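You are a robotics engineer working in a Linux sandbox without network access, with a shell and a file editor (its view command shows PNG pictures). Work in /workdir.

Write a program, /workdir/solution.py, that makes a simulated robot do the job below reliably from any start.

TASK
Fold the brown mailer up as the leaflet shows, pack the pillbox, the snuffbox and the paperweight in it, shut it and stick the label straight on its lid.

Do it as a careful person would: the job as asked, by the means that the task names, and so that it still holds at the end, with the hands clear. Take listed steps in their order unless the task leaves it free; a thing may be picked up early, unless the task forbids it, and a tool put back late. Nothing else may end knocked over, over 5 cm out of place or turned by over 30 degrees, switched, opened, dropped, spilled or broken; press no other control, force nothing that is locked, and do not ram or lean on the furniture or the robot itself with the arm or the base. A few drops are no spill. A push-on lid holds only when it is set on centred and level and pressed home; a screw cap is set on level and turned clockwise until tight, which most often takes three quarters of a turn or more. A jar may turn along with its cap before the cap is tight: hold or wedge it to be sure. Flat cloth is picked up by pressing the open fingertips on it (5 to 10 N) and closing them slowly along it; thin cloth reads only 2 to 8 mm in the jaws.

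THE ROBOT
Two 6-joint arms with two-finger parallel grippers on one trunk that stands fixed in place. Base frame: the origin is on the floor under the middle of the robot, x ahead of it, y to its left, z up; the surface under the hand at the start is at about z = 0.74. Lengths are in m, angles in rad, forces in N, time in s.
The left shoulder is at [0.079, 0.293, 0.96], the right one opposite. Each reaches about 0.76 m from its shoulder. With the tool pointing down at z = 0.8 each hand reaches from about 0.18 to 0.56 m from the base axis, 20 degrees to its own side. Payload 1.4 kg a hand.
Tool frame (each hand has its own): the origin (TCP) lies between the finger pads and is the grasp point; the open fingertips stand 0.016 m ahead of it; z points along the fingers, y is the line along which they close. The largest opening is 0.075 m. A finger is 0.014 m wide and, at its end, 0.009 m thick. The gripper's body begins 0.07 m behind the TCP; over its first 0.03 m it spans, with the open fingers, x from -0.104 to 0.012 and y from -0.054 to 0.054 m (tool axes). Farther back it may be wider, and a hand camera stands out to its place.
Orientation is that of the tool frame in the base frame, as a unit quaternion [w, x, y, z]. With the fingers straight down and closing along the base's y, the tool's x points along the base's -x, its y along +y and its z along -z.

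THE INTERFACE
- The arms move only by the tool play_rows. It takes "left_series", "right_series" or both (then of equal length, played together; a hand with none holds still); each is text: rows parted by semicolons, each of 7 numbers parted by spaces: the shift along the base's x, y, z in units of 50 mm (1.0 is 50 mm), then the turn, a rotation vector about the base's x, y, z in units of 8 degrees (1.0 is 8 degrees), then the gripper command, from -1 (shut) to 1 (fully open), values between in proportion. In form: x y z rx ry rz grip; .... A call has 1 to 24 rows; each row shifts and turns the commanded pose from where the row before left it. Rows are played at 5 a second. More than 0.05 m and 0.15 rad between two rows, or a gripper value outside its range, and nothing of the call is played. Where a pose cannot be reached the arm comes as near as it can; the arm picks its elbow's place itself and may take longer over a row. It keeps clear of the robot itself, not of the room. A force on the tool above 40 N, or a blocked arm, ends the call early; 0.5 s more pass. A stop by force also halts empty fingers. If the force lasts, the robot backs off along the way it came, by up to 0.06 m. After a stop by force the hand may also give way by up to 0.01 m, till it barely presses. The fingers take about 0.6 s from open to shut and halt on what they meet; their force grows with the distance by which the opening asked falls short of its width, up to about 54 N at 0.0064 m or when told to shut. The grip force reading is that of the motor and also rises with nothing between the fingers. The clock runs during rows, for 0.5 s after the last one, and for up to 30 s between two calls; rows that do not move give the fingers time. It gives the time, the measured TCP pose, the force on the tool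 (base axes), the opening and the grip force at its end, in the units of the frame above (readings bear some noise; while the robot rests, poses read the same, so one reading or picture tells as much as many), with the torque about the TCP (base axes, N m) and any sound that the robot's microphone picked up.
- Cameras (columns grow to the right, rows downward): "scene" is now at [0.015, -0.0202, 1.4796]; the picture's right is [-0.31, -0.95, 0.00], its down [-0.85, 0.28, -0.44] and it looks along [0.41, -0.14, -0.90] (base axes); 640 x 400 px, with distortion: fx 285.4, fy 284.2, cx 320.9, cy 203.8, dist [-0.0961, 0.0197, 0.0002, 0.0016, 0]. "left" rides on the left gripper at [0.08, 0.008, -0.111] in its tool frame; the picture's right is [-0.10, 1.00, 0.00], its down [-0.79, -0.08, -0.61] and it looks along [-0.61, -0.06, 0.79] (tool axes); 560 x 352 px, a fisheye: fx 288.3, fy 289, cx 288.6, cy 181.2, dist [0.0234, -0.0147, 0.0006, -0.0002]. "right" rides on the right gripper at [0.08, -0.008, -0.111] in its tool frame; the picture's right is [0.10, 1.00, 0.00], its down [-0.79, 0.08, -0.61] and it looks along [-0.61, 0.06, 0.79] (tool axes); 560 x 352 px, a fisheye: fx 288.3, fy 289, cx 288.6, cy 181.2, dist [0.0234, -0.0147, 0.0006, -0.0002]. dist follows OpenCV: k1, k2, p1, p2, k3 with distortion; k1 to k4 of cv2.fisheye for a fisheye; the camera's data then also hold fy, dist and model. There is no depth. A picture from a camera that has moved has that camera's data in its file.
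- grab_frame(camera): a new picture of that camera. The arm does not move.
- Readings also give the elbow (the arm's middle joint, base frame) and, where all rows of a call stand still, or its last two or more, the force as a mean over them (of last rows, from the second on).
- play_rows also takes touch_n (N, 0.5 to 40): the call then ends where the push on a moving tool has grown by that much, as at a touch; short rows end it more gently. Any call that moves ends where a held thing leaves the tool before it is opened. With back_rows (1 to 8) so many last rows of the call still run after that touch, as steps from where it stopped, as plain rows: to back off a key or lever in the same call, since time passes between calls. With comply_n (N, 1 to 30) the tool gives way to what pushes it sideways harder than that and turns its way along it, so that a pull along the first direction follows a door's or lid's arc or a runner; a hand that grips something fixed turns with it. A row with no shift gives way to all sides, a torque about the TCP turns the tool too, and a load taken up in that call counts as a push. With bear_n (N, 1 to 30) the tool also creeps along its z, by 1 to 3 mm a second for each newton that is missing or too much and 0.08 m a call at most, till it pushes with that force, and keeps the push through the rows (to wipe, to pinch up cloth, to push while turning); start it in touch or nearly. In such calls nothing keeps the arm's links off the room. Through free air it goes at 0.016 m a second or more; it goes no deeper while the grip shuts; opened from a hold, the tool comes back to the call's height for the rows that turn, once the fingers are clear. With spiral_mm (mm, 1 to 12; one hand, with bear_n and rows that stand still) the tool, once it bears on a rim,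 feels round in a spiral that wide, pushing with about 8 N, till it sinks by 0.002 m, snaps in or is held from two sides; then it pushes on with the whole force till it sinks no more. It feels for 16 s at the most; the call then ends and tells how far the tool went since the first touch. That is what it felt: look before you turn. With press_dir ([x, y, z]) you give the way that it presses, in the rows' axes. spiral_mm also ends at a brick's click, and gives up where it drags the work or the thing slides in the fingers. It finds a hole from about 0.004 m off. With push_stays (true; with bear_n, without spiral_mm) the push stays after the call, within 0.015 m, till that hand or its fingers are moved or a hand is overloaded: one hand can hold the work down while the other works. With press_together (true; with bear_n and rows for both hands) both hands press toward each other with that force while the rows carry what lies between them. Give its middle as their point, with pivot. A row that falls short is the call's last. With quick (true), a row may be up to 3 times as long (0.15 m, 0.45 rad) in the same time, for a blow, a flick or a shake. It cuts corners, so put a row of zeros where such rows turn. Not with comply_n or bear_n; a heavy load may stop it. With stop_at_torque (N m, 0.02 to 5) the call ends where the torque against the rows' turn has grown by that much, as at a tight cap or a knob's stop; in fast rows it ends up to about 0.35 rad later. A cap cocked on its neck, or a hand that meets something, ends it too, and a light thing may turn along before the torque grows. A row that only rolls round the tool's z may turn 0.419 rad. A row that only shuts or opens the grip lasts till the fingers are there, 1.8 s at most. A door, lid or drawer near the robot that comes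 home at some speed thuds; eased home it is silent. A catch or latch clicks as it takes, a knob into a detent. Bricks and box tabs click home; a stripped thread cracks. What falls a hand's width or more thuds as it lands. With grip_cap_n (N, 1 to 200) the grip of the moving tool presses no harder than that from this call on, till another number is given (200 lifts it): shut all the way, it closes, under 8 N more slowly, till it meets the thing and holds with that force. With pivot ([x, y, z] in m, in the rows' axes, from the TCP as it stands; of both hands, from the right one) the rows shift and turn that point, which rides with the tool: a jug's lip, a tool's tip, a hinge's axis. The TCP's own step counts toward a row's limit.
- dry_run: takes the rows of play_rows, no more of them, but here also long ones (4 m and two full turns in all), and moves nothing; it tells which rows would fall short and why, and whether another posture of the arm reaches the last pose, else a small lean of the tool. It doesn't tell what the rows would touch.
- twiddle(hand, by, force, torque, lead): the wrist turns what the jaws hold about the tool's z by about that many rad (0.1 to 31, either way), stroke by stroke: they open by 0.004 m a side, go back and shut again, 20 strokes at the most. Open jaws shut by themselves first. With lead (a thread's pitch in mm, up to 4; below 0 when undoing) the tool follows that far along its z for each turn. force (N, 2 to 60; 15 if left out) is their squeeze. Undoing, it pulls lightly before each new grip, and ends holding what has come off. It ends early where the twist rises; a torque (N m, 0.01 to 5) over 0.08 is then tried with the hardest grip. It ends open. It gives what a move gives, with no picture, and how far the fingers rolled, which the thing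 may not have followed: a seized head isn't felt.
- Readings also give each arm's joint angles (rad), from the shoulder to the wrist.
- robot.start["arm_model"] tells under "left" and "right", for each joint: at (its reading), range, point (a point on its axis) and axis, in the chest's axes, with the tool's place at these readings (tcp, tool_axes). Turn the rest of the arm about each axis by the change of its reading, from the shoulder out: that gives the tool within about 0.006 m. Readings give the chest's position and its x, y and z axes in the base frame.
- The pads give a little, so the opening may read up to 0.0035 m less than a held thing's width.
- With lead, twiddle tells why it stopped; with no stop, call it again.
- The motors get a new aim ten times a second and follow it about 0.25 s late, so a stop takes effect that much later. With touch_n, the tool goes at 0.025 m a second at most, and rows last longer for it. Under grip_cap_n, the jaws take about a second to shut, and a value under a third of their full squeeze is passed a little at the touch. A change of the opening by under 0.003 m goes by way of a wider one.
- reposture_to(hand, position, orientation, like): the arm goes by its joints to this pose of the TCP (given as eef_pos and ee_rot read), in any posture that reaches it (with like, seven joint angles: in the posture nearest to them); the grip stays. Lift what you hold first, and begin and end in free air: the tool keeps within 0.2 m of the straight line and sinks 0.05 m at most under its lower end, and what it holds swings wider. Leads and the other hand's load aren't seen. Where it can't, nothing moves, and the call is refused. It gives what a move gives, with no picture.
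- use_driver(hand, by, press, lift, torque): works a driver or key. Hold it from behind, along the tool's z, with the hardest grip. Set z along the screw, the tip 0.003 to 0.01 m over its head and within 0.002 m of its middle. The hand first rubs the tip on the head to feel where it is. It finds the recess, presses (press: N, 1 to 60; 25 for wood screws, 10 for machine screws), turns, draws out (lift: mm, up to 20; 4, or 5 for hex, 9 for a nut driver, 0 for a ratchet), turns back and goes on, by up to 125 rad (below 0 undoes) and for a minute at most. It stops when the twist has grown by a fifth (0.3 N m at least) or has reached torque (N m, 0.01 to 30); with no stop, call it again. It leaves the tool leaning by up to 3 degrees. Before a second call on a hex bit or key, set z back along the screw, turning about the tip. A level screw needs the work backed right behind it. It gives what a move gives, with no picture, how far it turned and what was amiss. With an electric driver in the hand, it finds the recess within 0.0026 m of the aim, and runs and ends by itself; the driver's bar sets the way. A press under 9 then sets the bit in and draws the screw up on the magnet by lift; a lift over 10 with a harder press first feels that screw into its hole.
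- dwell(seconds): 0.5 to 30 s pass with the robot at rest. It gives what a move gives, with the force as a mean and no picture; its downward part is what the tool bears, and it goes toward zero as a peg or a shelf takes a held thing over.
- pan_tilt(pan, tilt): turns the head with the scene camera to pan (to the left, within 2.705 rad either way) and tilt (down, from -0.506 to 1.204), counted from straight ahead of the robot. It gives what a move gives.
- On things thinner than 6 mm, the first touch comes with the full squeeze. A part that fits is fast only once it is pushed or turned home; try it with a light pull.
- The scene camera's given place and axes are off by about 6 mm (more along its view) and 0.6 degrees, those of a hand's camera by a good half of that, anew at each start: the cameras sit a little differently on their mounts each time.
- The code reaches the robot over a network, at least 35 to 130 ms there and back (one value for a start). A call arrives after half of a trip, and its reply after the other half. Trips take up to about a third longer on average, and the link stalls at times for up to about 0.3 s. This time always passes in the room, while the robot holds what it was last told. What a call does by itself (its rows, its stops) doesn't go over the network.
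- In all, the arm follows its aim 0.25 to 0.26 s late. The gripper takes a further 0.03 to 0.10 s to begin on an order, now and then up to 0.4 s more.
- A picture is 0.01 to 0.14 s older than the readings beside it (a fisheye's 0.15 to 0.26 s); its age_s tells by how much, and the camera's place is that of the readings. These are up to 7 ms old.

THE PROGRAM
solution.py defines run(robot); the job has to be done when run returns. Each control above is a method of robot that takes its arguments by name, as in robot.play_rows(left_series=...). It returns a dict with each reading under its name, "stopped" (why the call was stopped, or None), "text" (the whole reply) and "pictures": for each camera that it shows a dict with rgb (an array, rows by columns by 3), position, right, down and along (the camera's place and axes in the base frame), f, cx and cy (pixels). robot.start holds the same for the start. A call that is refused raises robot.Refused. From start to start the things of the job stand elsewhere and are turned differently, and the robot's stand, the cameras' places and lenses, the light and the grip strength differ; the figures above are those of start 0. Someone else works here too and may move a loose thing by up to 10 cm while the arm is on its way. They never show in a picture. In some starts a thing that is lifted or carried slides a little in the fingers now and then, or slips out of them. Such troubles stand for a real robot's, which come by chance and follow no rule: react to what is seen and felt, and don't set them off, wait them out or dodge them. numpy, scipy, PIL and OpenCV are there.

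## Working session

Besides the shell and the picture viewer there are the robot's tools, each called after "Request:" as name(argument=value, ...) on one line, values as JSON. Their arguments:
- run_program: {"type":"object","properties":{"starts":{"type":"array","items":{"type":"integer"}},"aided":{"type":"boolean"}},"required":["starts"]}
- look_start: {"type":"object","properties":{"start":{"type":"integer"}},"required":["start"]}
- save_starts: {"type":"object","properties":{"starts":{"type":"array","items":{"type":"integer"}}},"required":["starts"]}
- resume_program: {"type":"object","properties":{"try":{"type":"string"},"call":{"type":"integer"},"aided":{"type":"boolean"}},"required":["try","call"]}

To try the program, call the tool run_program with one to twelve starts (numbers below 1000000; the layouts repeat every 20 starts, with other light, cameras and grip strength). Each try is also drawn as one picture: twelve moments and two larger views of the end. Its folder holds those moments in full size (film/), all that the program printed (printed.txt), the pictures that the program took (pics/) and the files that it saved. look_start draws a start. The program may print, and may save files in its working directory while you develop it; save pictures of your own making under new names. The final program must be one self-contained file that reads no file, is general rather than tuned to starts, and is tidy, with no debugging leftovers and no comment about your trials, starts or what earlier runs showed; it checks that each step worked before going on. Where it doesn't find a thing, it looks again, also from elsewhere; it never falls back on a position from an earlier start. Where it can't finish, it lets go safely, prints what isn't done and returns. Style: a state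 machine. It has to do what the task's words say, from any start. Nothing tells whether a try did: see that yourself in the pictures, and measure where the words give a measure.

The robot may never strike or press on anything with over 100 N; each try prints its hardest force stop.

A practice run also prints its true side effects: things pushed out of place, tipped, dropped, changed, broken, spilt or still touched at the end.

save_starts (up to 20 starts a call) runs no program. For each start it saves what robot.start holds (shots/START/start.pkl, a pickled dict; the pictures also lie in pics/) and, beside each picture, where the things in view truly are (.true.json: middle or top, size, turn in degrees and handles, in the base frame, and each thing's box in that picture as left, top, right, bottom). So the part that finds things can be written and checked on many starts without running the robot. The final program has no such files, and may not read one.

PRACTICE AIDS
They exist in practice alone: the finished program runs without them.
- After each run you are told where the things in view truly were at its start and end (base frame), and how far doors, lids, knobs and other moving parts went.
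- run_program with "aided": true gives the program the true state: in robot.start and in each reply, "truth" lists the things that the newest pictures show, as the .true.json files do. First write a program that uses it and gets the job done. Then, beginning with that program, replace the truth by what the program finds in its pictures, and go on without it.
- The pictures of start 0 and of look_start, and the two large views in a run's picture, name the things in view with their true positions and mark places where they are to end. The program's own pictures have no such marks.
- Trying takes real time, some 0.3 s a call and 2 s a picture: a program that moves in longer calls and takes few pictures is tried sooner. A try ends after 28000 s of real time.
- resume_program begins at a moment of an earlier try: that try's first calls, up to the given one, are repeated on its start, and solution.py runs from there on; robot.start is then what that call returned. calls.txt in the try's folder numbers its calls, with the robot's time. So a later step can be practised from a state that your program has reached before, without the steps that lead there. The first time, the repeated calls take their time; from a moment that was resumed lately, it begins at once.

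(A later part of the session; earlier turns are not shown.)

```bash
cd /workdir && cat src/k_job.py
```

```text
# -------------------------------------------------------- the state machine

FOLDING_X, BOXING_X = 0.30, 0.412
SHUTTING_SITE, LABELLING_SITE = Pose.level(0.392, 0, 0), Pose.level(0.415, 0, 30)
FEEDER_REACH = 0.315
STRIP = ('outer', 'top', 'inner')
SHUT = {'front': 89, 'back': 91, 'lid': 90, 'tuck': 88}
LOCKED_SIDE = {'outer': 90, 'top': 84, 'inner': 96, 'front ear': 90, 'back ear': 90}


class Job:
    """Each state checks its goal against the latest survey, acts if it isn't met, and names the next state."""

    def __init__(self, robot):
        self.rig = Rig(robot)
        self.eyes = Eyes(self.rig)
        self.attempts = Counter()
        self.to_do = ['fold the mailer', 'pack the things', 'shut the mailer', 'stick the label']
        self.mailer, self.label, self.hold, self.middle = None, None, None, 0.0
        self.spots, self.locked, self.fixed = {}, set(), {}

    def run(self):
        state = self.find_blank
        while state:
            state = self.step(state)

    def step(self, state):
        """Run one state. If an arm couldn't make its move, the state begins again after a new look."""
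        try:
            return state()
        except (OutOfReach, self.rig.robot.Refused) as trouble:
            self.attempt(f'go on: {trouble}'.split('[')[0], 3)
            let_go(self.rig)
            if self.label:
                self.survey()
            return state

    def attempt(self, what, most):
        """Count one more try at something, and give up after the most that it may take."""
        self.attempts[what] += 1
        if self.attempts[what] > most:
            raise Failure(f'could not {what}')

    def survey(self, expected=None, pose=None):
        """Look at the mailer again, given the likely angles of the hinges just worked on, or its likely new pose."""
        mailer, expected = self.mailer.placed(pose or self.mailer.pose), expected or {}
        self.rig.card = np.vstack([Shape(mailer).points(), Shape(mailer.folded(expected)).points()])
        self.mailer = self.eyes.survey(mailer, expected, self.fixed)
        self.rig.card = Shape(self.mailer).points()

    def site(self, x, yaw=0):
        return Pose.level(x, self.middle, yaw)

    def border(self):
        """The y beyond which the mailer is not worked on."""
        return max(self.middle, self.mailer.pose.p[1] - 0.01)

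    def stands_at(self, goal, along=0.012, across=0.02, turned=4):
        step = goal.step_to(self.mailer.pose)
        return abs(step[0]) < along and abs(step[1]) < across and abs(np.degrees(step[5])) < turned

    def move_mailer(self, goal):
        """Slide the half-folded mailer: by its side strips while they lie flat, later by its front wall."""
        self.attempt('slide the mailer into place', 16)
        if all(self.mailer[f'{hand} outer'] < 15 for hand in HANDS):
            drag_blank(self.rig, self.mailer.pose, goal, STRIP_HOLDS)
        else:
            drag_box(self.rig, self.mailer.pose, goal)
        self.survey(pose=goal)

    def put_back(self, x=BOXING_X):
        """Slide the mailer back if the work on it has pushed it off its site. Tells whether it had to."""
        strayed = not self.stands_at(self.site(x), 0.024, 0.035, 8)
        if strayed:
            self.move_mailer(self.site(x))
        return strayed

    # ------------------------------------------------------- getting ready

    def find_blank(self):
        self.attempt('find the flat mailer', 4)
        park(self.rig)
        blank = self.eyes.find_blank(self.attempts['find the flat mailer'])
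        if blank is None:
            return self.find_blank
        self.mailer = Mailer(blank)
        return self.calibrate

    def calibrate(self):
        """Calibrate each hand by the flat blank, anew if that has moved meanwhile."""
        for hand in HANDS:
            if not self.rig.arms[hand].sightings:
                self.attempt(f'calibrate the {hand} hand', 3)
                calibrate_hand(self.rig, hand, self.mailer.pose)
                park(self.rig)
                blank = self.eyes.find_blank(1)
                if blank is None or np.linalg.norm(blank.step_to(self.mailer.pose)[[0, 1, 5]] * (1, 1, 0.2)) > 0.004:
                    self.rig.arms[hand].forget()
                    return self.find_blank
                return self.calibrate
        return self.find_label

    def find_label(self):
        """Find the label on its feeder, and choose a site for the folding that keeps the hands clear of that."""
        self.label = self.eyes.find_label()
        self.rig.feeder = self.label * Pose((0.0453, 0, -FEEDER_SIZE[2] / 2))
        self.middle = max(0.0, self.rig.feeder.apply(lattice((-60, 60), (-59, 59), 0))[:, 1].max() + FEEDER_REACH)
        return self.clear_table

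    def clear_table(self):
        """Set aside the things that stand where the mailer is to be folded."""
        self.spots = self.eyes.find_things()
        crowding = [name for name, spot in self.spots.items() if in_the_way(spot.p, self.border())]
        if not crowding:
            self.survey()
            return self.centre_blank
        self.attempt('clear the table', 9)
        self.shift_thing(max(crowding, key=lambda name: self.spots[name].p[1]))
        return self.clear_table

    def others(self, name):
        return [spot.p for other, spot in self.spots.items() if other != name]

    def take_thing(self, name, packing):
        """Pick a thing up after a close look at it, and tell how it is held."""
        others = self.others(name)
        for _ in range(3):
            grasp = choose_grasp(self.rig, name, self.spots[name], others, packing)
            if grasp is None:
                return None
            before, spot = self.spots[name], self.eyes.look_closely(name, self.spots[name], grasp)
            if spot is None:
                return None
            self.spots[name] = spot
            if np.linalg.norm(spot.p - before.p) < 0.008:
                grasp = choose_grasp(self.rig, name, spot, others, packing) if name == 'snuffbox' else grasp
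                return grasp if grasp and pick(self.rig, spot.p, grasp) else None
        return None

    def shift_thing(self, name):
        grasp = self.take_thing(name, False)
        if grasp:
            goal = choose_aside(self.rig, name, grasp, self.border(), self.others(name))
            carry(self.rig, grasp, [goal.shifted(0.036 * EZ), goal])
        self.rig.move('left', [self.rig.aimed('left') * Pose((0, 0, -0.04))], 0.12)

    def centre_blank(self):
        if self.stands_at(self.site(FOLDING_X + 0.004)):
            return self.lift_back_wall
        self.attempt('slide the blank into place', 5)
        drag_blank(self.rig, self.mailer.pose, self.site(FOLDING_X + 0.002), FLAT_HOLDS)
        self.survey(pose=self.site(FOLDING_X))
        return self.centre_blank

    # --------------------------------------------------------------- folding

    def lift_back_wall(self):
        if self.mailer['back'] > 16 or self.mailer['back'] > 8 and self.mailer['lid'] > 15:
            return self.raise_back_wall
        self.attempt('lift the back wall', 6)
        lift_back(self.rig, self.mailer)
        self.survey({'back': 26, 'lid': 0, 'left wing': 0, 'right wing': 0})
        return self.centre_blank if self.mailer['back'] < 4 else self.lift_back_wall

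    def raise_back_wall(self):
        if self.mailer['back'] > (83 if self.attempts['raise the back wall'] < 3 else 74):
            return self.make_room
        if not self.put_back(FOLDING_X + 0.004):
            self.attempt('raise the back wall', 4)
            press_back(self.rig, self.mailer)
            self.survey({'back': 85, 'lid': 0, 'tuck': 0, 'left back ear': -20, 'right back ear': -20})
        return self.raise_back_wall

    def make_room(self):
        """Move the mailer away from the robot, so that a hand fits in front of it."""
        if self.stands_at(self.site(BOXING_X + 0.003), 0.012, 0.025, 6):
            return self.lift_front_wall
        self.move_mailer(self.site(BOXING_X + 0.004))
        return self.make_room

    def lift_front_wall(self):
        if self.mailer['front'] > 36:
            return self.raise_front_wall
        self.attempt('lift the front wall', 4)
        lift_front(self.rig, self.mailer)
        self.survey({'front': 50, 'back': self.mailer['back']})
        return self.make_room if self.mailer['front'] < 4 else self.lift_front_wall

    def raise_front_wall(self):
        tries = self.attempts['raise the front wall']
        if self.mailer['front'] > (85 if tries < 2 else 80):
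            return self.fold_ears
        if not self.put_back():
            self.attempt('raise the front wall', 4)
            press_front(self.rig, self.mailer, 3 * min(tries, 2))
            self.survey({'front': 87, 'left front ear': 0, 'right front ear': 0})
        return self.raise_front_wall

    def fold_ears(self):
        for hand in ('right', 'left'):
            tries = self.attempts[f'fold the {hand} ears']
            back, front = (self.mailer[f'{hand} {wall} ear'] < (78 if tries < 3 else 74) for wall in ('back', 'front'))
            if back or front:
                if not self.put_back():
                    self.attempt(f'fold the {hand} ears', 4)
                    fold_ears(self.rig, self.mailer, hand, ('back', 'front') if back else ('front',), 6 * min(tries, 2))
                    self.survey({f'{hand} back ear': 86, f'{hand} front ear': 86})
                return self.fold_ears
        self.fixed |= {name: self.mailer[name] for name in NAMES if name.endswith('ear')}
        return self.fold_sides

    def fold_sides(self):
        """Take a side wall one step on: kink it, raise it, or roll it in till its tab clicks."""
        hand = next((hand for hand in ('right', 'left') if hand not in self.locked), None)
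        if hand is None:
            self.to_do.remove('fold the mailer')
            return self.pack_things
        rig, side, strip = self.rig, self.mailer.side(hand), [f'{hand} {name}' for name in STRIP]
        outer, top, inner = (self.mailer[name] for name in strip)
        rig.clicked &= bool(outer > 65)
        if rig.clicked and outer > 80 and top + inner > 160:
            rig.clicked = False
            self.locked.add(hand)
            self.fixed |= {f'{hand} {name}': angle for name, angle in LOCKED_SIDE.items()}
            return self.fold_sides
        if self.put_back():
            return self.fold_sides
        edge, raised = strip_point(outer, top + inner), outer > 29 or top + inner > 45
        self.attempt(f'roll in the {hand} wall', 13)
        hold_floor(rig, self.mailer, OTHER[hand])
        nudges, rolls = self.attempts['nudges'], self.attempts['rolls']
        leaning = min(self.mailer['front'] + 2, self.mailer['back']) < (88 if rolls > len(self.locked) else 85)
        if not nudges or leaning and nudges <= rolls + raised:
            self.attempts['nudges'] += 1
            nudge_walls(rig, self.mailer, hand)
            expected = {'front': 87, 'back': 88}
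        elif raised:
            self.attempts['rolls'] += 1
            roll_side(rig, side, edge, top + inner > 80)
            lock_side(rig, side)
            self.survey(dict(zip(strip, (90, 84, 96) if rig.clicked else (52, 45, 65))))
            return self.fold_sides
        elif 2 * outer + top + inner > 8:
            misses = self.attempts[f'raise the {hand} wall']
            self.attempts[f'raise the {hand} wall'] += 1
            raise_side(rig, side, edge, 2 * (misses % 3))
            expected = dict(zip(strip, (42, 23, 2)))
        else:
            crease_side(rig, side)
            expected = dict(zip(strip, (1, 18, 2)))
        leave_floor(rig, self.mailer.side(OTHER[hand]))
        self.survey(expected)
        return self.fold_sides

    # --------------------------------------------------------------- packing

    def pack_things(self):
        """Pack the next thing that is seen outside the box, or first set it where it can be grasped for that."""
        if self.put_back():
            return self.pack_things
        self.spots = self.eyes.find_things()
        left_out = [name for name, spot in self.spots.items() if not inside(spot.p, self.mailer.pose)]
        if not left_out:
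            self.to_do.remove('pack the things')
            return self.fold_wings
        name, box = left_out[0], self.mailer.pose
        self.attempt(f'pack the {name}', 6)
        if choose_grasp(self.rig, name, self.spots[name], [self.spots[other].p for other in left_out[1:]], True):
            taken = [box.local(spot.p)[1] / MM for other, spot in self.spots.items() if other not in left_out]
            slot = max(SLOTS, key=lambda v: min(slot_room(v, taken), SLOT_ROOM))
            if slot_room(slot, taken) < SLOT_ROOM:
                widen_slot(self.rig, box, slot, taken)
            grasp = self.take_thing(name, True)
            if grasp:
                pack(self.rig, name, grasp, box, slot)
        else:
            self.shift_thing(name)
        self.survey()
        return self.pack_things

    # -------------------------------------------------------------- shutting

    def fold_wings(self):
        """Fold the next wing. For the left one, the right hand needs room between the box and the feeder."""
        hand = next((hand for hand in ('left', 'right') if self.mailer[f'{hand} wing'] < 60), None)
        if hand is None:
            return self.fold_tuck
        site = SHUTTING_SITE.shifted(max(0.0, self.middle - 0.075) * (hand == 'left') * EY)
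        if not self.stands_at(site, 0.014, 0.02, 6):
            self.move_mailer(site)
            return self.fold_wings
        self.attempt(f'fold the {hand} wing', 3)
        block_box(self.rig, self.mailer.side(OTHER[hand]))
        fold_wing(self.rig, self.mailer.side(hand), self.mailer['back'] + self.mailer['lid'] / 2)
        unblock_box(self.rig, self.mailer.side(OTHER[hand]))
        self.survey({f'{hand} wing': 86, 'lid': self.mailer['lid']})
        return self.fold_wings

    def fold_tuck(self):
        if self.mailer['tuck'] > TUCK_BENT:
            return self.shut_lid
        self.attempt('fold the tuck', 5)
        fold_tuck(self.rig, self.mailer)
        self.survey({'back': 85, 'lid': min(self.mailer['lid'], 12), 'tuck': 46})
        return self.fold_tuck

    def shut_lid(self):
        """Close the lid, and press it home till the walls stand square."""
        square = self.mailer['front'] > 86.5 and self.mailer['back'] > 88
        if is_shut(self.mailer) and self.attempts['presses'] > (0 if square else 2):
            self.to_do.remove('shut the mailer')
            return self.turn_box
        self.attempt('shut the lid', 12)
        self.fixed |= {f'{hand} wing': 88 for hand in HANDS}
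        if not self.stands_at(SHUTTING_SITE, 0.027, 0.035, 9):
            slide_box(self.rig, self.mailer.pose, SHUTTING_SITE, 32)
            self.survey(pose=SHUTTING_SITE)
            return self.shut_lid
        if is_shut(self.mailer, NEARLY_SHUT):
            self.attempts['presses'] += 1
            press_lid(self.rig, self.mailer)
        elif self.mailer['tuck'] <= TUCK_BENT:
            return self.fold_tuck
        else:
            self.attempts['presses'] = 0
            close_lid(self.rig, self.mailer,
                      lambda box, angles: self.eyes.glance(self.mailer.placed(box), angles, self.fixed))
        self.survey(SHUT)
        return self.shut_lid

    # ------------------------------------------------------------- labelling

    def turn_box(self):
        if self.stands_at(LABELLING_SITE):
            return self.check_parcel if self.hold else self.take_label
        self.attempt('turn the box for the label', 6)
        slide_box(self.rig, self.mailer.pose, LABELLING_SITE)
        self.survey(SHUT, LABELLING_SITE)
        return self.turn_box if is_shut(self.mailer) else self.reshut_lid

    def reshut_lid(self):
        """Go back to the shutting, as the lid has come up again."""
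        self.attempt('keep the lid shut', 3)
        self.to_do.insert(0, 'shut the mailer')
        return self.shut_lid

    def take_label(self):
        self.attempt('take the label', 4)
        rig, box = self.rig, self.mailer.pose
        rig.play({'left': rig.swing('left', watch_pose(box, 'left').shifted(0.06 * EY))})
        label = self.eyes.look_at_label(self.label)
        if label is None:
            self.label = self.eyes.find_label()
            return self.take_label
        hold = choose_hold(rig, label, box)
        take_label(rig, label, hold)
        self.hold = hold._replace(pitch=LAY_PITCH)
        rig.play({'right': rig.swing('right', label_pose(label_place(box), self.hold, *OVER_LID))})
        return self.stick_label

    def stick_label(self):
        rig, box = self.rig, self.mailer.pose
        slip = self.eyes.label_slip(self.hold)
        if slip is None:
            return self.take_label
        lay_label(rig, box, self.hold, slip)
        rig.play({'right': rig.swing('right', PARK['right'])})
        press_label(rig, box)
        self.survey(SHUT)
        return self.check_parcel

    def check_parcel(self):
        """See that the lid is still shut and that the label lies straight on it."""
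        if not is_shut(self.mailer, NEARLY_SHUT):
            return self.reshut_lid
        if not is_shut(self.mailer, 2.5 if self.attempts['keep the lid shut'] else 0.5):
            self.attempt('keep the lid shut', 3)
            press_lid(self.rig, self.mailer)
            self.survey(SHUT)
            return self.check_parcel
        label = self.eyes.label_on_lid(self.mailer.pose)
        if label is None or abs(wrap(label.yaw, 180)) > 6:
            self.attempt('see the label lie straight on the lid', 1)
            press_label(self.rig, self.mailer.pose)
            self.survey(SHUT)
            return self.check_parcel
        self.to_do.remove('stick the label')
        park(self.rig)
        return None


def run(robot):
    job = Job(robot)
    try:
        job.run()
    except (Failure, ValueError, robot.Refused) as trouble:
        print(f'Stopped: {trouble}. Not done: {", ".join(job.to_do)}.')
        let_go(job.rig)
    else:
        print('The mailer is folded, packed, shut and labelled.')
```

```bash
cd /workdir && cat dev/lg.sh; awk '/== shut_lid/{f=1} f' runs/103_start172/log.txt | sed -E 's/ +/ /g; s/[LR][FB]?[eoti]=-?[0-9]+ //g' | cut -c1-230 | head -120
```

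```text
#!/bin/bash
# lg.sh RUN FROMPATTERN NLINES
awk -v p="$2" '$0~p{f=1} f' /workdir/runs/$1/log.txt | grep -v "look:\|watch:" | sed -E 's/ +/ /g; s/\[ /[/g; s/\(the readings.*//; s/; the commanded.*//' | head -${3:-40} | cut -c1-${4:-150}
== shut_lid from call 449 t=961 real=1505: F=83 B=91 lid=73 tuck=97 Lw=88 Rw=88 | (381.6 -5.0 -5.5)
 481 press_lid:4 r[-57 13 58] d[ 7 -8 0] g49/0 | F=83 B=91 lid=91 tuck=88 Lw=89 Rw=89 | (379.3 -8.0 -5.6)
 482 press_lid:5 r[-44 7 45] d[ 7 -2 3] g26/4 | F=88 B=91 lid=97 tuck=82 Lw=89 Rw=89 | (385.0 -6.9 -6.4)
 484 press_lid:7 r[-46 11 45] d[-2 -6 3] g49/0 | F=88 B=91 lid=97 tuck=82 Lw=89 Rw=89 | (385.1 -6.8 -6.3)
 485 leave_lid:3 r[-47 5 184] d[-1 0 1] g75/0 | F=88 B=91 lid=82 tuck=93 Lw=88 Rw=88 | (385.1 -6.6 -6.4)
 486 fly:3 l[-69 161 219] d[-1 -1 1] g74/0 r[-70 158 220] d[0 2 0] g75/0 | F=88 B=91 lid=82 tuck=93 Lw=88 Rw=88 | (385.1 -6.6 -6.4)
 488 look:3 l[-69 161 219] d[-1 -1 1] g74/0 | F=88 B=91 lid=82 tuck=93 Lw=88 Rw=88 | (385.1 -6.6 -6.4)
 SEEN q348 3.3s F=88 B=86 lid=95 tuck=80 (384.1 -2.7 -6.2) err(-1 4 0.1) lid 95/81 tuck 80/93
 GAPE 13
== shut_lid from call 480 t=995 real=1551: F=88 B=86 lid=82 tuck=93 Lw=88 Rw=88 | (385.2 -6.7 -6.4)
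 491 press_lid:4 r[-57 10 58] d[ 6 -5 0] g49/0 | F=88 B=89 lid=94 tuck=86 Lw=89 Rw=89 | (385.1 -7.7 -6.3)
 492 press_lid:5 r[-44 6 44] d[ 7 -1 4] g27/4 | F=91 B=83 lid=100 tuck=79 Lw=89 Rw=89 | (386.6 -7.2 -6.8)
 494 press_lid:7 r[-46 9 45] d[-2 -4 3] g48/1 | F=91 B=83 lid=100 tuck=79 Lw=89 Rw=89 | (386.7 -7.2 -6.7)
 495 leave_lid:3 r[-46 5 185] d[-2 0 0] g74/0 | F=91 B=83 lid=85 tuck=92 Lw=88 Rw=88 | (386.7 -7.2 -6.7)
 496 fly:3 l[-70 160 219] d[0 0 1] g74/0 r[-69 162 219] d[-1 -2 1] g74/0 | F=91 B=83 lid=85 tuck=92 Lw=88 Rw=88 | (386.7 -7.2 -6.7)
 498 look:3 l[-70 160 219] d[0 0 1] g74/0 | F=91 B=83 lid=85 tuck=92 Lw=88 Rw=88 | (386.7 -7.2 -6.7)
 SEEN q352 4.7s F=88 B=83 lid=98 tuck=77 (385.4 -3.5 -6.6) err(-1 4 0.1) lid 97/84 tuck 77/91
 GAPE 13
== shut_lid from call 490 t=1028 real=1600: F=91 B=83 lid=85 tuck=92 Lw=88 Rw=88 | (386.7 -7.2 -6.7)
 501 press_lid:4 r[-59 13 58] d[ 9 -8 0] g49/0 | F=91 B=90 lid=93 tuck=86 Lw=89 Rw=89 | (386.6 -8.6 -6.3)
 502 press_lid:5 r[-42 7 44] d[ 6 -2 4] g27/5 | F=91 B=83 lid=100 tuck=78 Lw=89 Rw=89 | (389.3 -8.1 -5.8)
 504 press_lid:7 r[-45 9 45] d[-3 -4 3] g49/1 | F=91 B=83 lid=100 tuck=79 Lw=89 Rw=89 | (389.6 -8.0 -5.9)
 505 leave_lid:3 r[-45 6 184] d[-4 -1 1] g75/0 | F=91 B=83 lid=85 tuck=92 Lw=88 Rw=88 | (389.6 -8.0 -5.9)
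 506 fly:3 l[-69 160 219] d[-1 0 1] g74/0 r[-71 160 221] d[ 1 0 -1] g75/0 | F=91 B=83 lid=85 tuck=92 Lw=88 Rw=88 | (389.6 -8.0 -5.9)
 508 look:3 l[-69 160 219] d[-1 0 1] g74/0 | F=91 B=83 lid=85 tuck=92 Lw=88 Rw=88 | (389.6 -8.0 -5.9)
 SEEN q362 5.0s F=88 B=83 lid=97 tuck=77 (388.4 -4.1 -5.9) err(-1 4 0.0) lid 97/85 tuck 77/91
 GAPE 12
== shut_lid from call 500 t=1063 real=1652: F=91 B=83 lid=85 tuck=92 Lw=88 Rw=88 | (389.6 -8.0 -5.9)
 511 press_lid:4 r[-58 13 58] d[ 8 -8 0] g49/0 | F=91 B=88 lid=94 tuck=85 Lw=89 Rw=89 | (389.8 -8.9 -5.6)
 512 press_lid:5 r[-44 10 44] d[ 7 -5 4] g27/4 | F=91 B=83 lid=100 tuck=79 Lw=89 Rw=89 | (391.6 -8.3 -6.1)
 514 press_lid:7 r[-48 11 45] d[-1 -6 3] g48/0 | F=91 B=83 lid=100 tuck=79 Lw=89 Rw=89 | (391.9 -8.2 -6.1)
 515 leave_lid:3 r[-46 6 187] d[-2 -1 -2] g75/0 | F=91 B=83 lid=86 tuck=91 Lw=88 Rw=88 | (392.3 -8.2 -6.0)
 516 fly:3 l[-68 160 219] d[-2 0 1] g74/0 r[-70 160 221] d[ 0 0 -1] g75/0 | F=91 B=83 lid=86 tuck=91 Lw=88 Rw=88 | (392.3 -8.2 -6.0)
 518 look:3 l[-68 160 219] d[-2 0 1] g74/0 | F=91 B=83 lid=86 tuck=91 Lw=88 Rw=88 | (392.3 -8.2 -6.0)
 SEEN q354 5.5s F=88 B=83 lid=98 tuck=78 (390.6 -4.8 -6.0) err(-2 3 0.0) lid 97/85 tuck 77/91
 GAPE 12
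== shut_lid from call 510 t=1099 real=1695: F=91 B=83 lid=86 tuck=91 Lw=88 Rw=88 | (392.3 -8.2 -6.0)
 521 press_lid:4 r[-58 13 58] d[ 7 -8 0] g49/0 | F=91 B=89 lid=94 tuck=86 Lw=89 Rw=89 | (392.2 -9.9 -5.7)
 522 press_lid:5 r[-42 9 44] d[ 6 -4 4] g27/4 | F=91 B=83 lid=100 tuck=78 Lw=89 Rw=89 | (394.7 -9.1 -5.8)
 524 press_lid:7 r[-46 11 45] d[-2 -6 3] g49/1 | F=91 B=83 lid=100 tuck=79 Lw=89 Rw=89 | (395.0 -9.1 -5.8)
 525 leave_lid:3 r[-46 6 186] d[-3 -1 -1] g74/0 | F=91 B=83 lid=85 tuck=92 Lw=88 Rw=88 | (395.2 -9.1 -5.8)
 526 fly:3 l[-69 160 219] d[-1 0 1] g74/0 r[-69 159 224] d[-1 1 -4] g74/0 | F=91 B=83 lid=85 tuck=92 Lw=88 Rw=88 | (395.2 -9.1 -5.8)
 528 look:3 l[-69 160 219] d[-1 0 1] g74/0 | F=91 B=83 lid=85 tuck=92 Lw=88 Rw=88 | (395.2 -9.1 -5.8)
 SEEN q366 5.5s F=88 B=83 lid=98 tuck=77 (393.9 -5.3 -5.7) err(-1 4 0.0) lid 97/85 tuck 77/91
 GAPE 12
== shut_lid from call 520 t=1134 real=1738: F=91 B=83 lid=85 tuck=92 Lw=88 Rw=88 | (395.2 -9.1 -5.8)
 531 press_lid:4 r[-58 11 58] d[ 8 -6 -1] g49/0 | F=91 B=89 lid=94 tuck=86 Lw=89 Rw=89 | (395.2 -9.1 -5.7)
 532 press_lid:5 r[-44 10 44] d[ 8 -5 4] g27/3 | F=91 B=83 lid=99 tuck=79 Lw=89 Rw=89 | (397.1 -9.1 -5.8)
 534 press_lid:7 r[-48 11 46] d[-1 -6 3] g48/1 | F=91 B=83 lid=100 tuck=79 Lw=89 Rw=89 | (397.3 -9.1 -5.8)
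 535 leave_lid:3 r[-46 7 186] d[-2 -2 -1] g74/0 | F=91 B=83 lid=86 tuck=91 Lw=88 Rw=88 | (397.3 -9.1 -5.8)
 536 fly:3 l[-70 160 220] d[0 0 0] g74/0 r[-69 159 222] d[-1 1 -2] g74/0 | F=91 B=83 lid=86 tuck=91 Lw=88 Rw=88 | (397.3 -9.1 -5.8)
 538 look:3 l[-70 160 220] d[0 0 0] g74/0 | F=91 B=83 lid=86 tuck=91 Lw=88 Rw=88 | (397.3 -9.1 -5.8)
 SEEN q371 5.3s F=88 B=83 lid=98 tuck=78 (396.2 -5.5 -5.8) err(-1 4 0.0) lid 97/86 tuck 77/91
 GAPE 11
== shut_lid from call 530 t=1170 real=1778: F=91 B=83 lid=86 tuck=91 Lw=88 Rw=88 | (397.3 -9.1 -5.8)
 541 press_lid:4 r[-60 13 58] d[10 -8 0] g49/0 | F=91 B=89 lid=93 tuck=86 Lw=89 Rw=89 | (397.3 -10.0 -5.6)
 542 press_lid:5 r[-43 9 44] d[ 6 -4 4] g27/4 | F=91 B=83 lid=100 tuck=79 Lw=89 Rw=89 | (400.2 -10.1 -5.9)
 544 press_lid:7 r[-47 12 45] d[-1 -7 3] g49/1 | F=91 B=83 lid=100 tuck=79 Lw=89 Rw=89 | (400.7 -10.0 -5.8)
 545 leave_lid:3 r[-47 8 188] d[-1 -3 -3] g75/0 | F=91 B=83 lid=85 tuck=91 Lw=88 Rw=88 | (401.0 -9.9 -5.8)
 546 fly:3 l[-70 161 220] d[ 0 -1 0] g74/0 r[-70 160 223] d[ 0 0 -3] g75/0 | F=91 B=83 lid=85 tuck=91 Lw=88 Rw=88 | (401.0 -9.9 -5.8)
 548 look:3 l[-70 161 220] d[ 0 -1 0] g74/0 | F=91 B=83 lid=85 tuck=91 Lw=88 Rw=88 | (401.0 -9.9 -5.8)
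 SEEN q362 5.5s F=88 B=83 lid=98 tuck=77 (399.9 -5.7 -5.8) err(-1 4 0.0) lid 97/85 tuck 77/91
 GAPE 12
== shut_lid from call 540 t=1207 real=1819: F=91 B=83 lid=85 tuck=91 Lw=88 Rw=88 | (401.0 -9.9 -5.8)
 551 press_lid:4 r[-60 15 58] d[ 10 -10 -1] g49/0 | F=91 B=89 lid=93 tuck=86 Lw=89 Rw=89 | (400.7 -10.2 -5.9)
 552 press_lid:5 r[-43 11 44] d[ 7 -6 4] g27/4 | F=91 B=83 lid=100 tuck=79 Lw=89 Rw=89 | (402.7 -9.9 -5.6)
 554 press_lid:7 r[-48 12 46] d[ 0 -7 2] g48/1 | F=91 B=83 lid=100 tuck=78 Lw=89 Rw=89 | (403.0 -9.8 -5.6)
 555 leave_lid:3 r[-46 8 187] d[-3 -3 -2] g74/0 | F=91 B=83 lid=85 tuck=91 Lw=88 Rw=88 | (403.2 -9.8 -5.5)
 556 fly:3 l[-71 162 220] d[ 1 -2 0] g74/0 r[-70 161 223] d[ 0 -1 -3] g74/0 | F=91 B=83 lid=85 tuck=91 Lw=88 Rw=88 | (403.2 -9.8 -5.5)
 558 look:3 l[-71 162 220] d[ 1 -2 0] g74/0 | F=91 B=83 lid=85 tuck=91 Lw=88 Rw=88 | (403.2 -9.8 -5.5)
 SEEN q367 5.3s F=88 B=83 lid=98 tuck=77 (402.1 -5.4 -5.5) err(-1 4 0.0) lid 98/85 tuck 76/91
 GAPE 12
== shut_lid from call 550 t=1243 real=1861: F=91 B=83 lid=85 tuck=91 Lw=88 Rw=88 | (403.2 -9.8 -5.5)
 561 press_lid:4 r[-58 14 59] d[ 8 -9 -1] g49/0 | F=91 B=88 lid=94 tuck=85 Lw=89 Rw=89 | (403.2 -10.0 -5.5)
 562 press_lid:5 r[-43 12 44] d[ 7 -7 4] g27/3 | F=91 B=83 lid=100 tuck=79 Lw=89 Rw=89 | (405.1 -10.0 -5.5)
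 564 press_lid:7 r[-48 13 45] d[-1 -8 3] g48/1 | F=91 B=83 lid=100 tuck=78 Lw=89 Rw=89 | (405.6 -10.0 -5.5)
 565 leave_lid:3 r[-46 10 187] d[-2 -5 -2] g75/0 | F=91 B=83 lid=86 tuck=91 Lw=88 Rw=88 | (405.6 -10.0 -5.5)
 566 fly:3 l[-71 161 220] d[ 1 -1 0] g74/0 r[-69 160 223] d[-1 0 -3] g75/0 | F=91 B=83 lid=86 tuck=91 Lw=88 Rw=88 | (405.6 -10.0 -5.5)
 568 look:3 l[-71 161 220] d[ 1 -1 0] g74/0 | F=91 B=83 lid=86 tuck=91 Lw=88 Rw=88 | (405.6 -10.0 -5.5)
 SEEN q366 5.3s F=88 B=83 lid=98 tuck=77 (404.2 -6.0 -5.4) err(-1 4 0.1) lid 98/85 tuck 77/91
 GAPE 12
== shut_lid from call 560 t=1278 real=1904: F=91 B=83 lid=86 tuck=91 Lw=88 Rw=88 | (405.6 -10.0 -5.5)
 571 press_lid:4 r[-58 15 59] d[ 7 -10 -1] g49/0 | F=91 B=89 lid=94 tuck=86 Lw=89 Rw=89 | (405.7 -10.0 -5.4)
 572 press_lid:5 r[-43 12 44] d[ 7 -7 4] g27/3 | F=91 B=83 lid=100 tuck=79 Lw=89 Rw=89 | (407.3 -9.8 -5.9)
 574 press_lid:7 r[-46 13 45] d[-2 -8 3] g48/1 | F=91 B=83 lid=100 tuck=79 Lw=89 Rw=89 | (408.0 -9.9 -5.6)
 575 leave_lid:3 r[-44 9 186] d[-4 -4 -1] g75/0 | F=91 B=83 lid=85 tuck=91 Lw=88 Rw=88 | (408.1 -9.9 -5.7)
 576 fly:3 l[-72 162 220] d[ 2 -2 0] g74/0 r[-69 162 224] d[-1 -2 -4] g75/0 | F=91 B=83 lid=85 tuck=91 Lw=88 Rw=88 | (408.1 -9.9 -5.7)
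 578 look:3 l[-72 162 220] d[ 2 -2 0] g74/0 | F=91 B=83 lid=85 tuck=91 Lw=88 Rw=88 | (408.1 -9.9 -5.7)
 SEEN q360 5.2s F=88 B=83 lid=98 tuck=77 (406.9 -5.7 -5.6) err(-1 4 0.1) lid 97/85 tuck 77/91
 GAPE 12
== shut_lid from call 570 t=1314 real=1948: F=91 B=83 lid=85 tuck=91 Lw=88 Rw=88 | (408.1 -9.9 -5.7)
 581 press_lid:4 r[-59 18 59] d[ 9 -13 -1] g49/0 | F=91 B=89 lid=93 tuck=87 Lw=89 Rw=89 | (407.4 -11.9 -5.5)
 582 press_lid:5 r[-42 13 44] d[ 6 -8 4] g27/4 | F=91 B=83 lid=100 tuck=79 Lw=89 Rw=89 | (410.3 -10.8 -5.4)
 584 press_lid:7 r[-47 15 46] d[ -1 -10 2] g49/2 | F=91 B=83 lid=100 tuck=79 Lw=89 Rw=89 | (411.0 -10.5 -5.2)
 585 leave_lid:3 r[-46 9 186] d[-2 -4 -1] g74/0 | F=91 B=83 lid=85 tuck=92 Lw=88 Rw=88 | (411.0 -10.3 -5.2)
 586 fly:3 l[-71 161 220] d[ 1 -1 0] g74/0 r[-70 164 223] d[ 0 -4 -3] g74/0 | F=91 B=83 lid=85 tuck=92 Lw=88 Rw=88 | (411.0 -10.3 -5.2)
 588 look:3 l[-71 161 220] d[ 1 -1 0] g74/0 | F=91 B=83 lid=85 tuck=92 Lw=88 Rw=88 | (411.0 -10.3 -5.2)
 SEEN q360 5.1s F=88 B=83 lid=97 tuck=77 (410.0 -6.6 -5.1) err(-1 4 0.1) lid 97/85 tuck 77/91
 GAPE 12
== shut_lid from call 580 t=1350 real=1994: F=91 B=83 lid=85 tuck=92 Lw=88 Rw=88 | (411.0 -10.3 -5.2)
FAILURE could not shut the lid
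spent {'play_rows': (400, 1178), 'pan_tilt': (3, 4), 'grab_frame': (149, 304), 'reposture_to': (10, 15), 'dwell': (28, 279)}
repeats {'clear the table': 3, 'slide the blank into place': 2, 'slide the mailer into place': 3, 'roll in the right wall': 4, 'rolls': 2, 'roll in the left wall': 3, 'shut the lid': 13, 'presses': 11}
```

View /workdir/runs/103_start172/film.png

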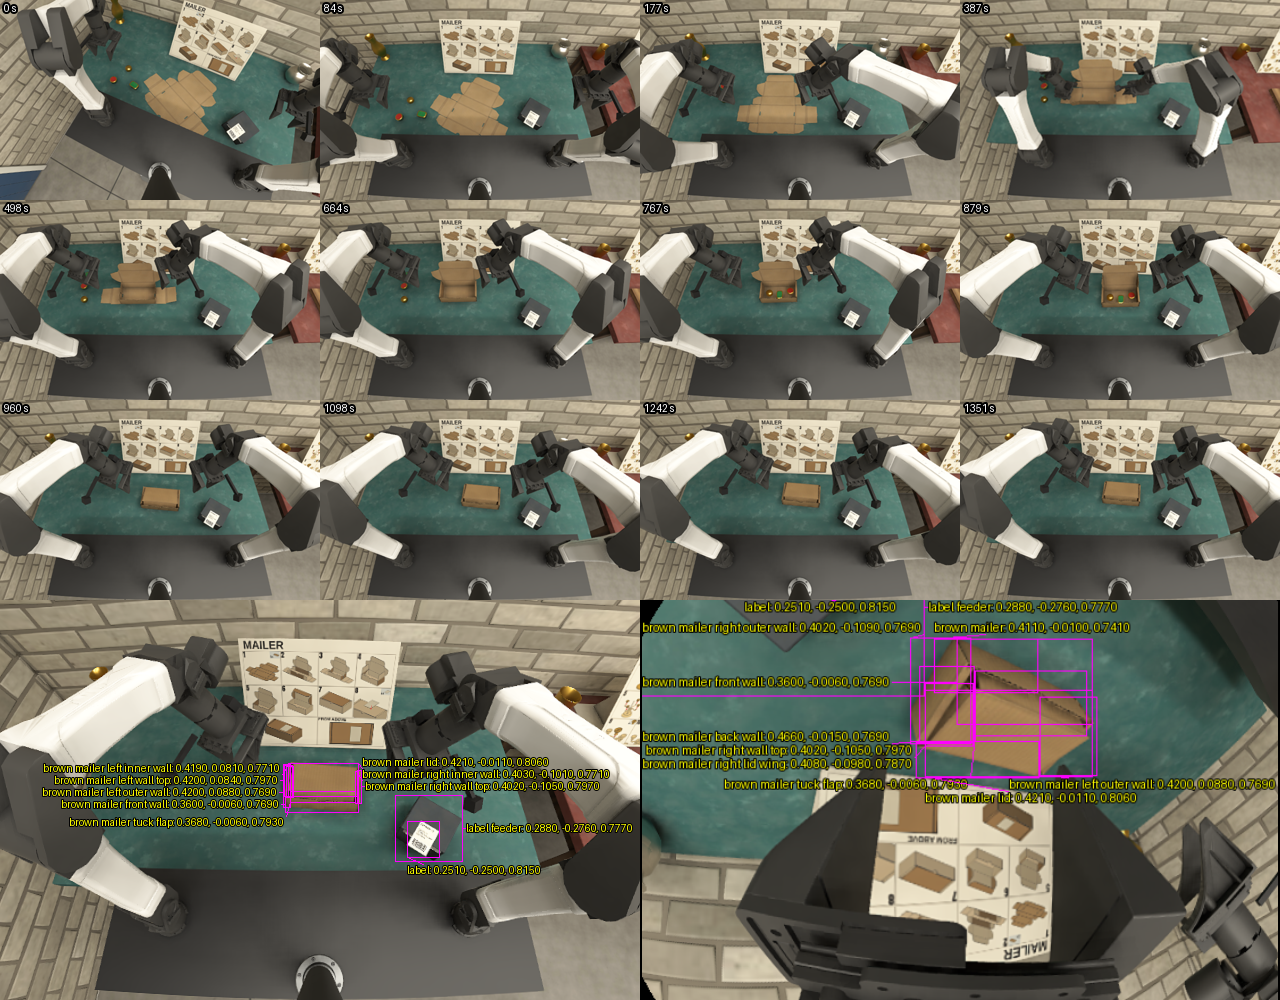

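```bash
cd /workdir && for r in 103_start172 103_start232 103_start206 103_start149; do echo "#### $r"; awk '/fold_tuck:/{f=1} f' runs/$r/log.txt | grep -v "look:\|watch:\|fly:" | sed -E 's/ +/ /g; s/\[ /[/g; s/[LR][FB]?[eotiw]=-?[0-9]+ //g' | awk '/stand_stop|hold_down/{g=1} g' | head -34 | cut -c1-200; done
```

```text
#### 103_start172
 450 hold_down:7 l[-64 49 2] d[4 -1 1] g0/45 | F=89 B=83 lid=1 tuck=47 | (397.6 -3.7 1.5)
 451 wedge_tuck:13 r[72 6 198] d[1 -1 -3] g61/0 | F=89 B=83 lid=1 tuck=47 | (397.8 -3.8 1.7)
 452 wedge_tuck:14 r[41 9 128] d[-13 -4 10] g33/2 | F=89 B=85 lid=5 tuck=135 | (397.8 -4.1 1.6)
 FELT [-5 134 30 43]
 FELT [-5 134 30 43]
 FELT [-5 134 30 43]
 FELT [-5 134 30 43]
 FELT [-5 134 30 43]
 453 lower_lid:17 r[10 12 110] d[-3 -7 7] g39/3 | F=89 B=91 lid=14 tuck=132 | (395.6 -5.6 -0.3)
 FELT [20 132 37 49]
 FELT [20 132 37 49]
 454 lower_lid:17 r[-8 12 92] d[-6 -7 2] g35/7 | F=89 B=91 lid=37 tuck=137 | (394.0 -6.2 -1.2)
 FELT [44 135 35 46]
 455 close_lid:13 l[-88 92 62] d[0 3 0] g0/45 | F=89 B=91 lid=37 tuck=138 | (394.0 -6.4 -1.3)
 FELT [45 134 35 46]
 FELT [36 144 43 55]
 FELT [51 121 26 37]
 FELT [25 151 49 65]
 FELT [56 102 17 32]
 GLANCE (396.3 -0.1 1.6) -> (393.0 -1.4 -0.9) true (393.9 -6.4 -1.4)
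 FELT [42 138 38 49]
 FELT [42 138 38 49]
 [call 460] stopped in row 3 (right hand): the held thing left the tool; the commanded pose is now the measured one ['stopped in row 3 (right hand): the held thing left the tool; the commanded pose is
 463 lower_lid:17 r[-20 10 76] d[-10 -5 -9] g35/5 | F=89 B=91 lid=52 tuck=138 | (390.0 -5.8 -3.0)
 463 lower_lid:17 r[-20 10 76] d[-10 -5 -9] g35/5 | F=89 B=91 lid=52 tuck=138 | (390.0 -5.8 -3.0)
 FELT [59 134 35 45]
 464 lower_lid:17 r[-23 10 73] d[-7 -5 -6] g35/8 | F=89 B=91 lid=55 tuck=137 | (390.0 -5.8 -3.0)
 FELT [62 131 34 43]
 [call 465] stopped in row 1 (right hand): the held thing left the tool; the commanded pose is now the measured one ['stopped in row 1 (right hand): the held thing left the tool; the commanded pose is
 468 lower_lid:17 r[-31 9 65] d[1 -4 2] g34/1 | F=89 B=91 lid=64 tuck=138 | (388.0 -5.3 -4.2)
 468 lower_lid:17 r[-31 9 65] d[1 -4 2] g34/1 | F=89 B=91 lid=64 tuck=138 | (388.0 -5.3 -4.2)
 FELT [71 121 30 35]
 FELT [71 121 30 35]
 FELT [68 136 41 43]
#### 103_start232
 444 hold_down:7 l[-66 50 2] d[6 -2 2] g0/43 | F=89 B=84 lid=1 tuck=46 | (403.1 0.7 0.8)
 445 wedge_tuck:13 r[69 4 195] d[1 1 1] g61/0 | F=89 B=84 lid=1 tuck=46 | (403.0 0.8 0.7)
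 446 wedge_tuck:14 r[40 8 129] d[-12 -3 8] g33/1 | F=89 B=86 lid=6 tuck=133 | (403.1 0.6 0.6)
 FELT [-4 131 29 41]
 FELT [-4 131 29 41]
 FELT [-4 131 29 41]
 FELT [-4 131 29 41]
 FELT [-4 131 29 41]
 447 lower_lid:17 r[1 10 108] d[6 -5 9] g35/2 | F=89 B=91 lid=25 tuck=135 | (399.2 -0.4 -0.4)
 FELT [30 129 35 40]
 FELT [30 129 35 40]
 448 lower_lid:17 r[-19 10 85] d[5 -5 9] g35/3 | F=89 B=91 lid=49 tuck=135 | (397.6 -0.8 -0.9)
 FELT [55 125 31 38]
 449 close_lid:13 l[-90 96 63] d[2 -1 -1] g0/43 | F=89 B=91 lid=49 tuck=135 | (397.6 -0.7 -0.9)
 FELT [55 124 31 38]
 FELT [49 137 41 47]
 FELT [60 106 21 32]
 FELT [40 146 49 58]
 FELT [64 82 11 30]
 GLANCE (398.0 4.4 0.5) -> (392.1 3.5 -0.9) true (397.4 -0.7 -0.9)
 FELT [52 131 36 42]
 FELT [52 131 36 42]
 454 lower_lid:17 r[-30 9 69] d[-4 -4 -1] g35/2 | F=89 B=91 lid=64 tuck=134 | (394.0 -1.6 -2.5)
 FELT [67 124 32 39]
 FELT [67 124 32 39]
 FELT [63 137 42 48]
 FELT [70 106 20 33]
 FELT [56 146 53 59]
 FELT [73 83 9 32]
 GLANCE (392.1 3.5 -0.9) -> (388.2 2.9 -2.4) true (394.0 -1.6 -2.5)
 FELT [66 129 35 41]
 459 close_lid:17 r[-54 10 58] d[-5 -6 0] g47/0 | F=89 B=91 lid=91 tuck=88 | (387.7 -1.9 -4.0)
 461 leave_lid:3 r[-59 6 186] d[0 -2 -1] g75/0 | F=89 B=91 lid=90 tuck=90 | (387.9 -1.9 -4.2)
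 SEEN q384 3.7s F=88 B=91 lid=92 tuck=85 (382.5 1.7 -4.3) err(-5 4 -0.2) 
#### 103_start206
 416 hold_down:7 l[-64 50 1] d[4 -2 3] g0/43 | F=89 B=84 lid=1 tuck=46 | (396.0 2.4 1.2)
 417 wedge_tuck:13 r[72 5 194] d[-1 0 1] g62/0 | F=89 B=84 lid=1 tuck=46 | (396.0 2.3 1.3)
 418 wedge_tuck:14 r[41 7 128] d[-14 -2 10] g37/1 | F=89 B=85 lid=3 tuck=132 | (396.0 2.2 1.2)
 FELT [-8 131 30 47]
 FELT [-8 131 30 47]
 FELT [-8 131 30 47]
 FELT [-8 131 30 47]
 FELT [-8 131 30 47]
 419 lower_lid:17 r[3 9 108] d[4 -4 9] g35/2 | F=89 B=91 lid=25 tuck=137 | (394.0 1.1 0.0)
 FELT [29 131 37 42]
 FELT [29 131 37 42]
 420 lower_lid:17 r[-17 10 86] d[3 -5 8] g35/2 | F=89 B=91 lid=48 tuck=137 | (392.0 -0.0 -1.2) t1
 FELT [53 127 33 40]
 421 close_lid:13 l[-89 95 62] d[1 0 0] g0/43 | F=89 B=91 lid=48 tuck=137 | (392.3 -0.4 -1.5)
 FELT [53 127 34 40]
 FELT [46 139 43 50]
 FELT [59 110 24 33]
 FELT [37 147 51 61]
 FELT [63 88 13 31]
 GLANCE (399.6 0.5 1.6) -> (396.0 -1.0 -1.1) true (392.1 -0.4 -1.7)
 FELT [51 132 37 43]
 FELT [51 132 37 43]
 426 lower_lid:17 r[-27 9 69] d[-4 -4 -2] g35/2 | F=89 B=91 lid=63 tuck=136 | (389.0 -0.9 -2.4)
 FELT [67 126 32 39]
 FELT [67 126 32 39]
 FELT [62 139 43 48]
 FELT [70 108 21 33]
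 FELT [55 147 53 60]
 FELT [72 85 9 31]
 GLANCE (396.0 -1.0 -1.1) -> (393.1 -1.4 -2.0) true (389.0 -0.9 -2.4)
 FELT [66 130 35 41]
 431 close_lid:17 r[-50 10 59] d[-6 -6 -1] g47/0 | F=89 B=91 lid=91 tuck=89 | (382.0 -1.9 -4.3)
 433 leave_lid:3 r[-54 6 183] d[-2 -2 2] g74/0 | F=89 B=91 lid=89 tuck=90 | (384.0 -1.0 -4.4)
 SEEN q366 3.6s F=88 B=91 lid=90 tuck=86 (387.4 -3.2 -4.3) err(3 -2 0.2) 
#### 103_start149
 459 hold_down:7 l[-64 50 2] d[4 -2 2] g0/39 | F=89 B=84 lid=1 tuck=46 | (395.7 -6.3 0.3)
 460 wedge_tuck:13 r[69 5 195] d[1 0 0] g61/0 | F=89 B=84 lid=1 tuck=46 | (395.8 -6.4 0.4)
 461 wedge_tuck:14 r[42 6 134] d[-15 -1 4] g35/0 | F=89 B=84 lid=6 tuck=126 | (395.8 -6.3 0.4)
 FELT [-7 127 24 41]
 FELT [-7 127 24 41]
 FELT [-7 127 24 41]
 FELT [-7 127 24 41]
 FELT [-7 127 24 41]
 462 lower_lid:17 r[-5 10 105] d[11 -5 15] g35/3 | F=89 B=91 lid=32 tuck=131 | (392.2 -8.4 -0.4)
 FELT [35 126 32 40]
 FELT [35 126 32 40]
 463 lower_lid:17 r[-24 12 81] d[8 -7 15] g35/3 | F=89 B=91 lid=55 tuck=130 | (390.1 -11.3 -2.5)
 FELT [59 121 28 38]
 464 close_lid:13 l[-87 94 62] d[0 1 0] g0/38 | F=89 B=91 lid=56 tuck=130 | (390.0 -11.4 -2.5)
 FELT [59 120 28 38]
 FELT [54 134 38 46]
 FELT [63 101 17 33]
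 FELT [46 144 47 57]
 FELT [67 78 7 33]
 GLANCE (391.2 0.6 0.7) -> (386.2 -3.3 -1.7) true (390.0 -11.4 -2.5)
 FELT [57 127 33 41]
 FELT [57 127 33 41]
 469 lower_lid:17 r[-37 14 67] d[0 -6 2] g35/0 | F=89 B=91 lid=68 tuck=126 | (384.0 -14.9 -4.3)
 FELT [71 114 25 34]
 FELT [71 114 25 34]
 FELT [67 130 36 41]
 FELT [73 91 14 31]
 FELT [62 141 47 51]
 FELT [75 69 2 33]
 GLANCE (386.2 -3.3 -1.7) -> (379.8 -7.1 -3.6) true (384.0 -14.9 -4.3)
 FELT [69 123 31 37]
 474 close_lid:17 r[-57 18 57] d[-4 -9 1] g47/0 | F=89 B=91 lid=91 tuck=88 | (379.9 -15.9 -4.9)
 476 leave_lid:3 r[-60 11 186] d[-1 -2 -1] g74/0 | F=89 B=91 lid=91 tuck=88 | (380.0 -15.8 -5.0)
 SEEN q379 4.1s F=88 B=91 lid=94 tuck=84 (376.2 -9.2 -4.7) err(-4 7 0.4) 
```

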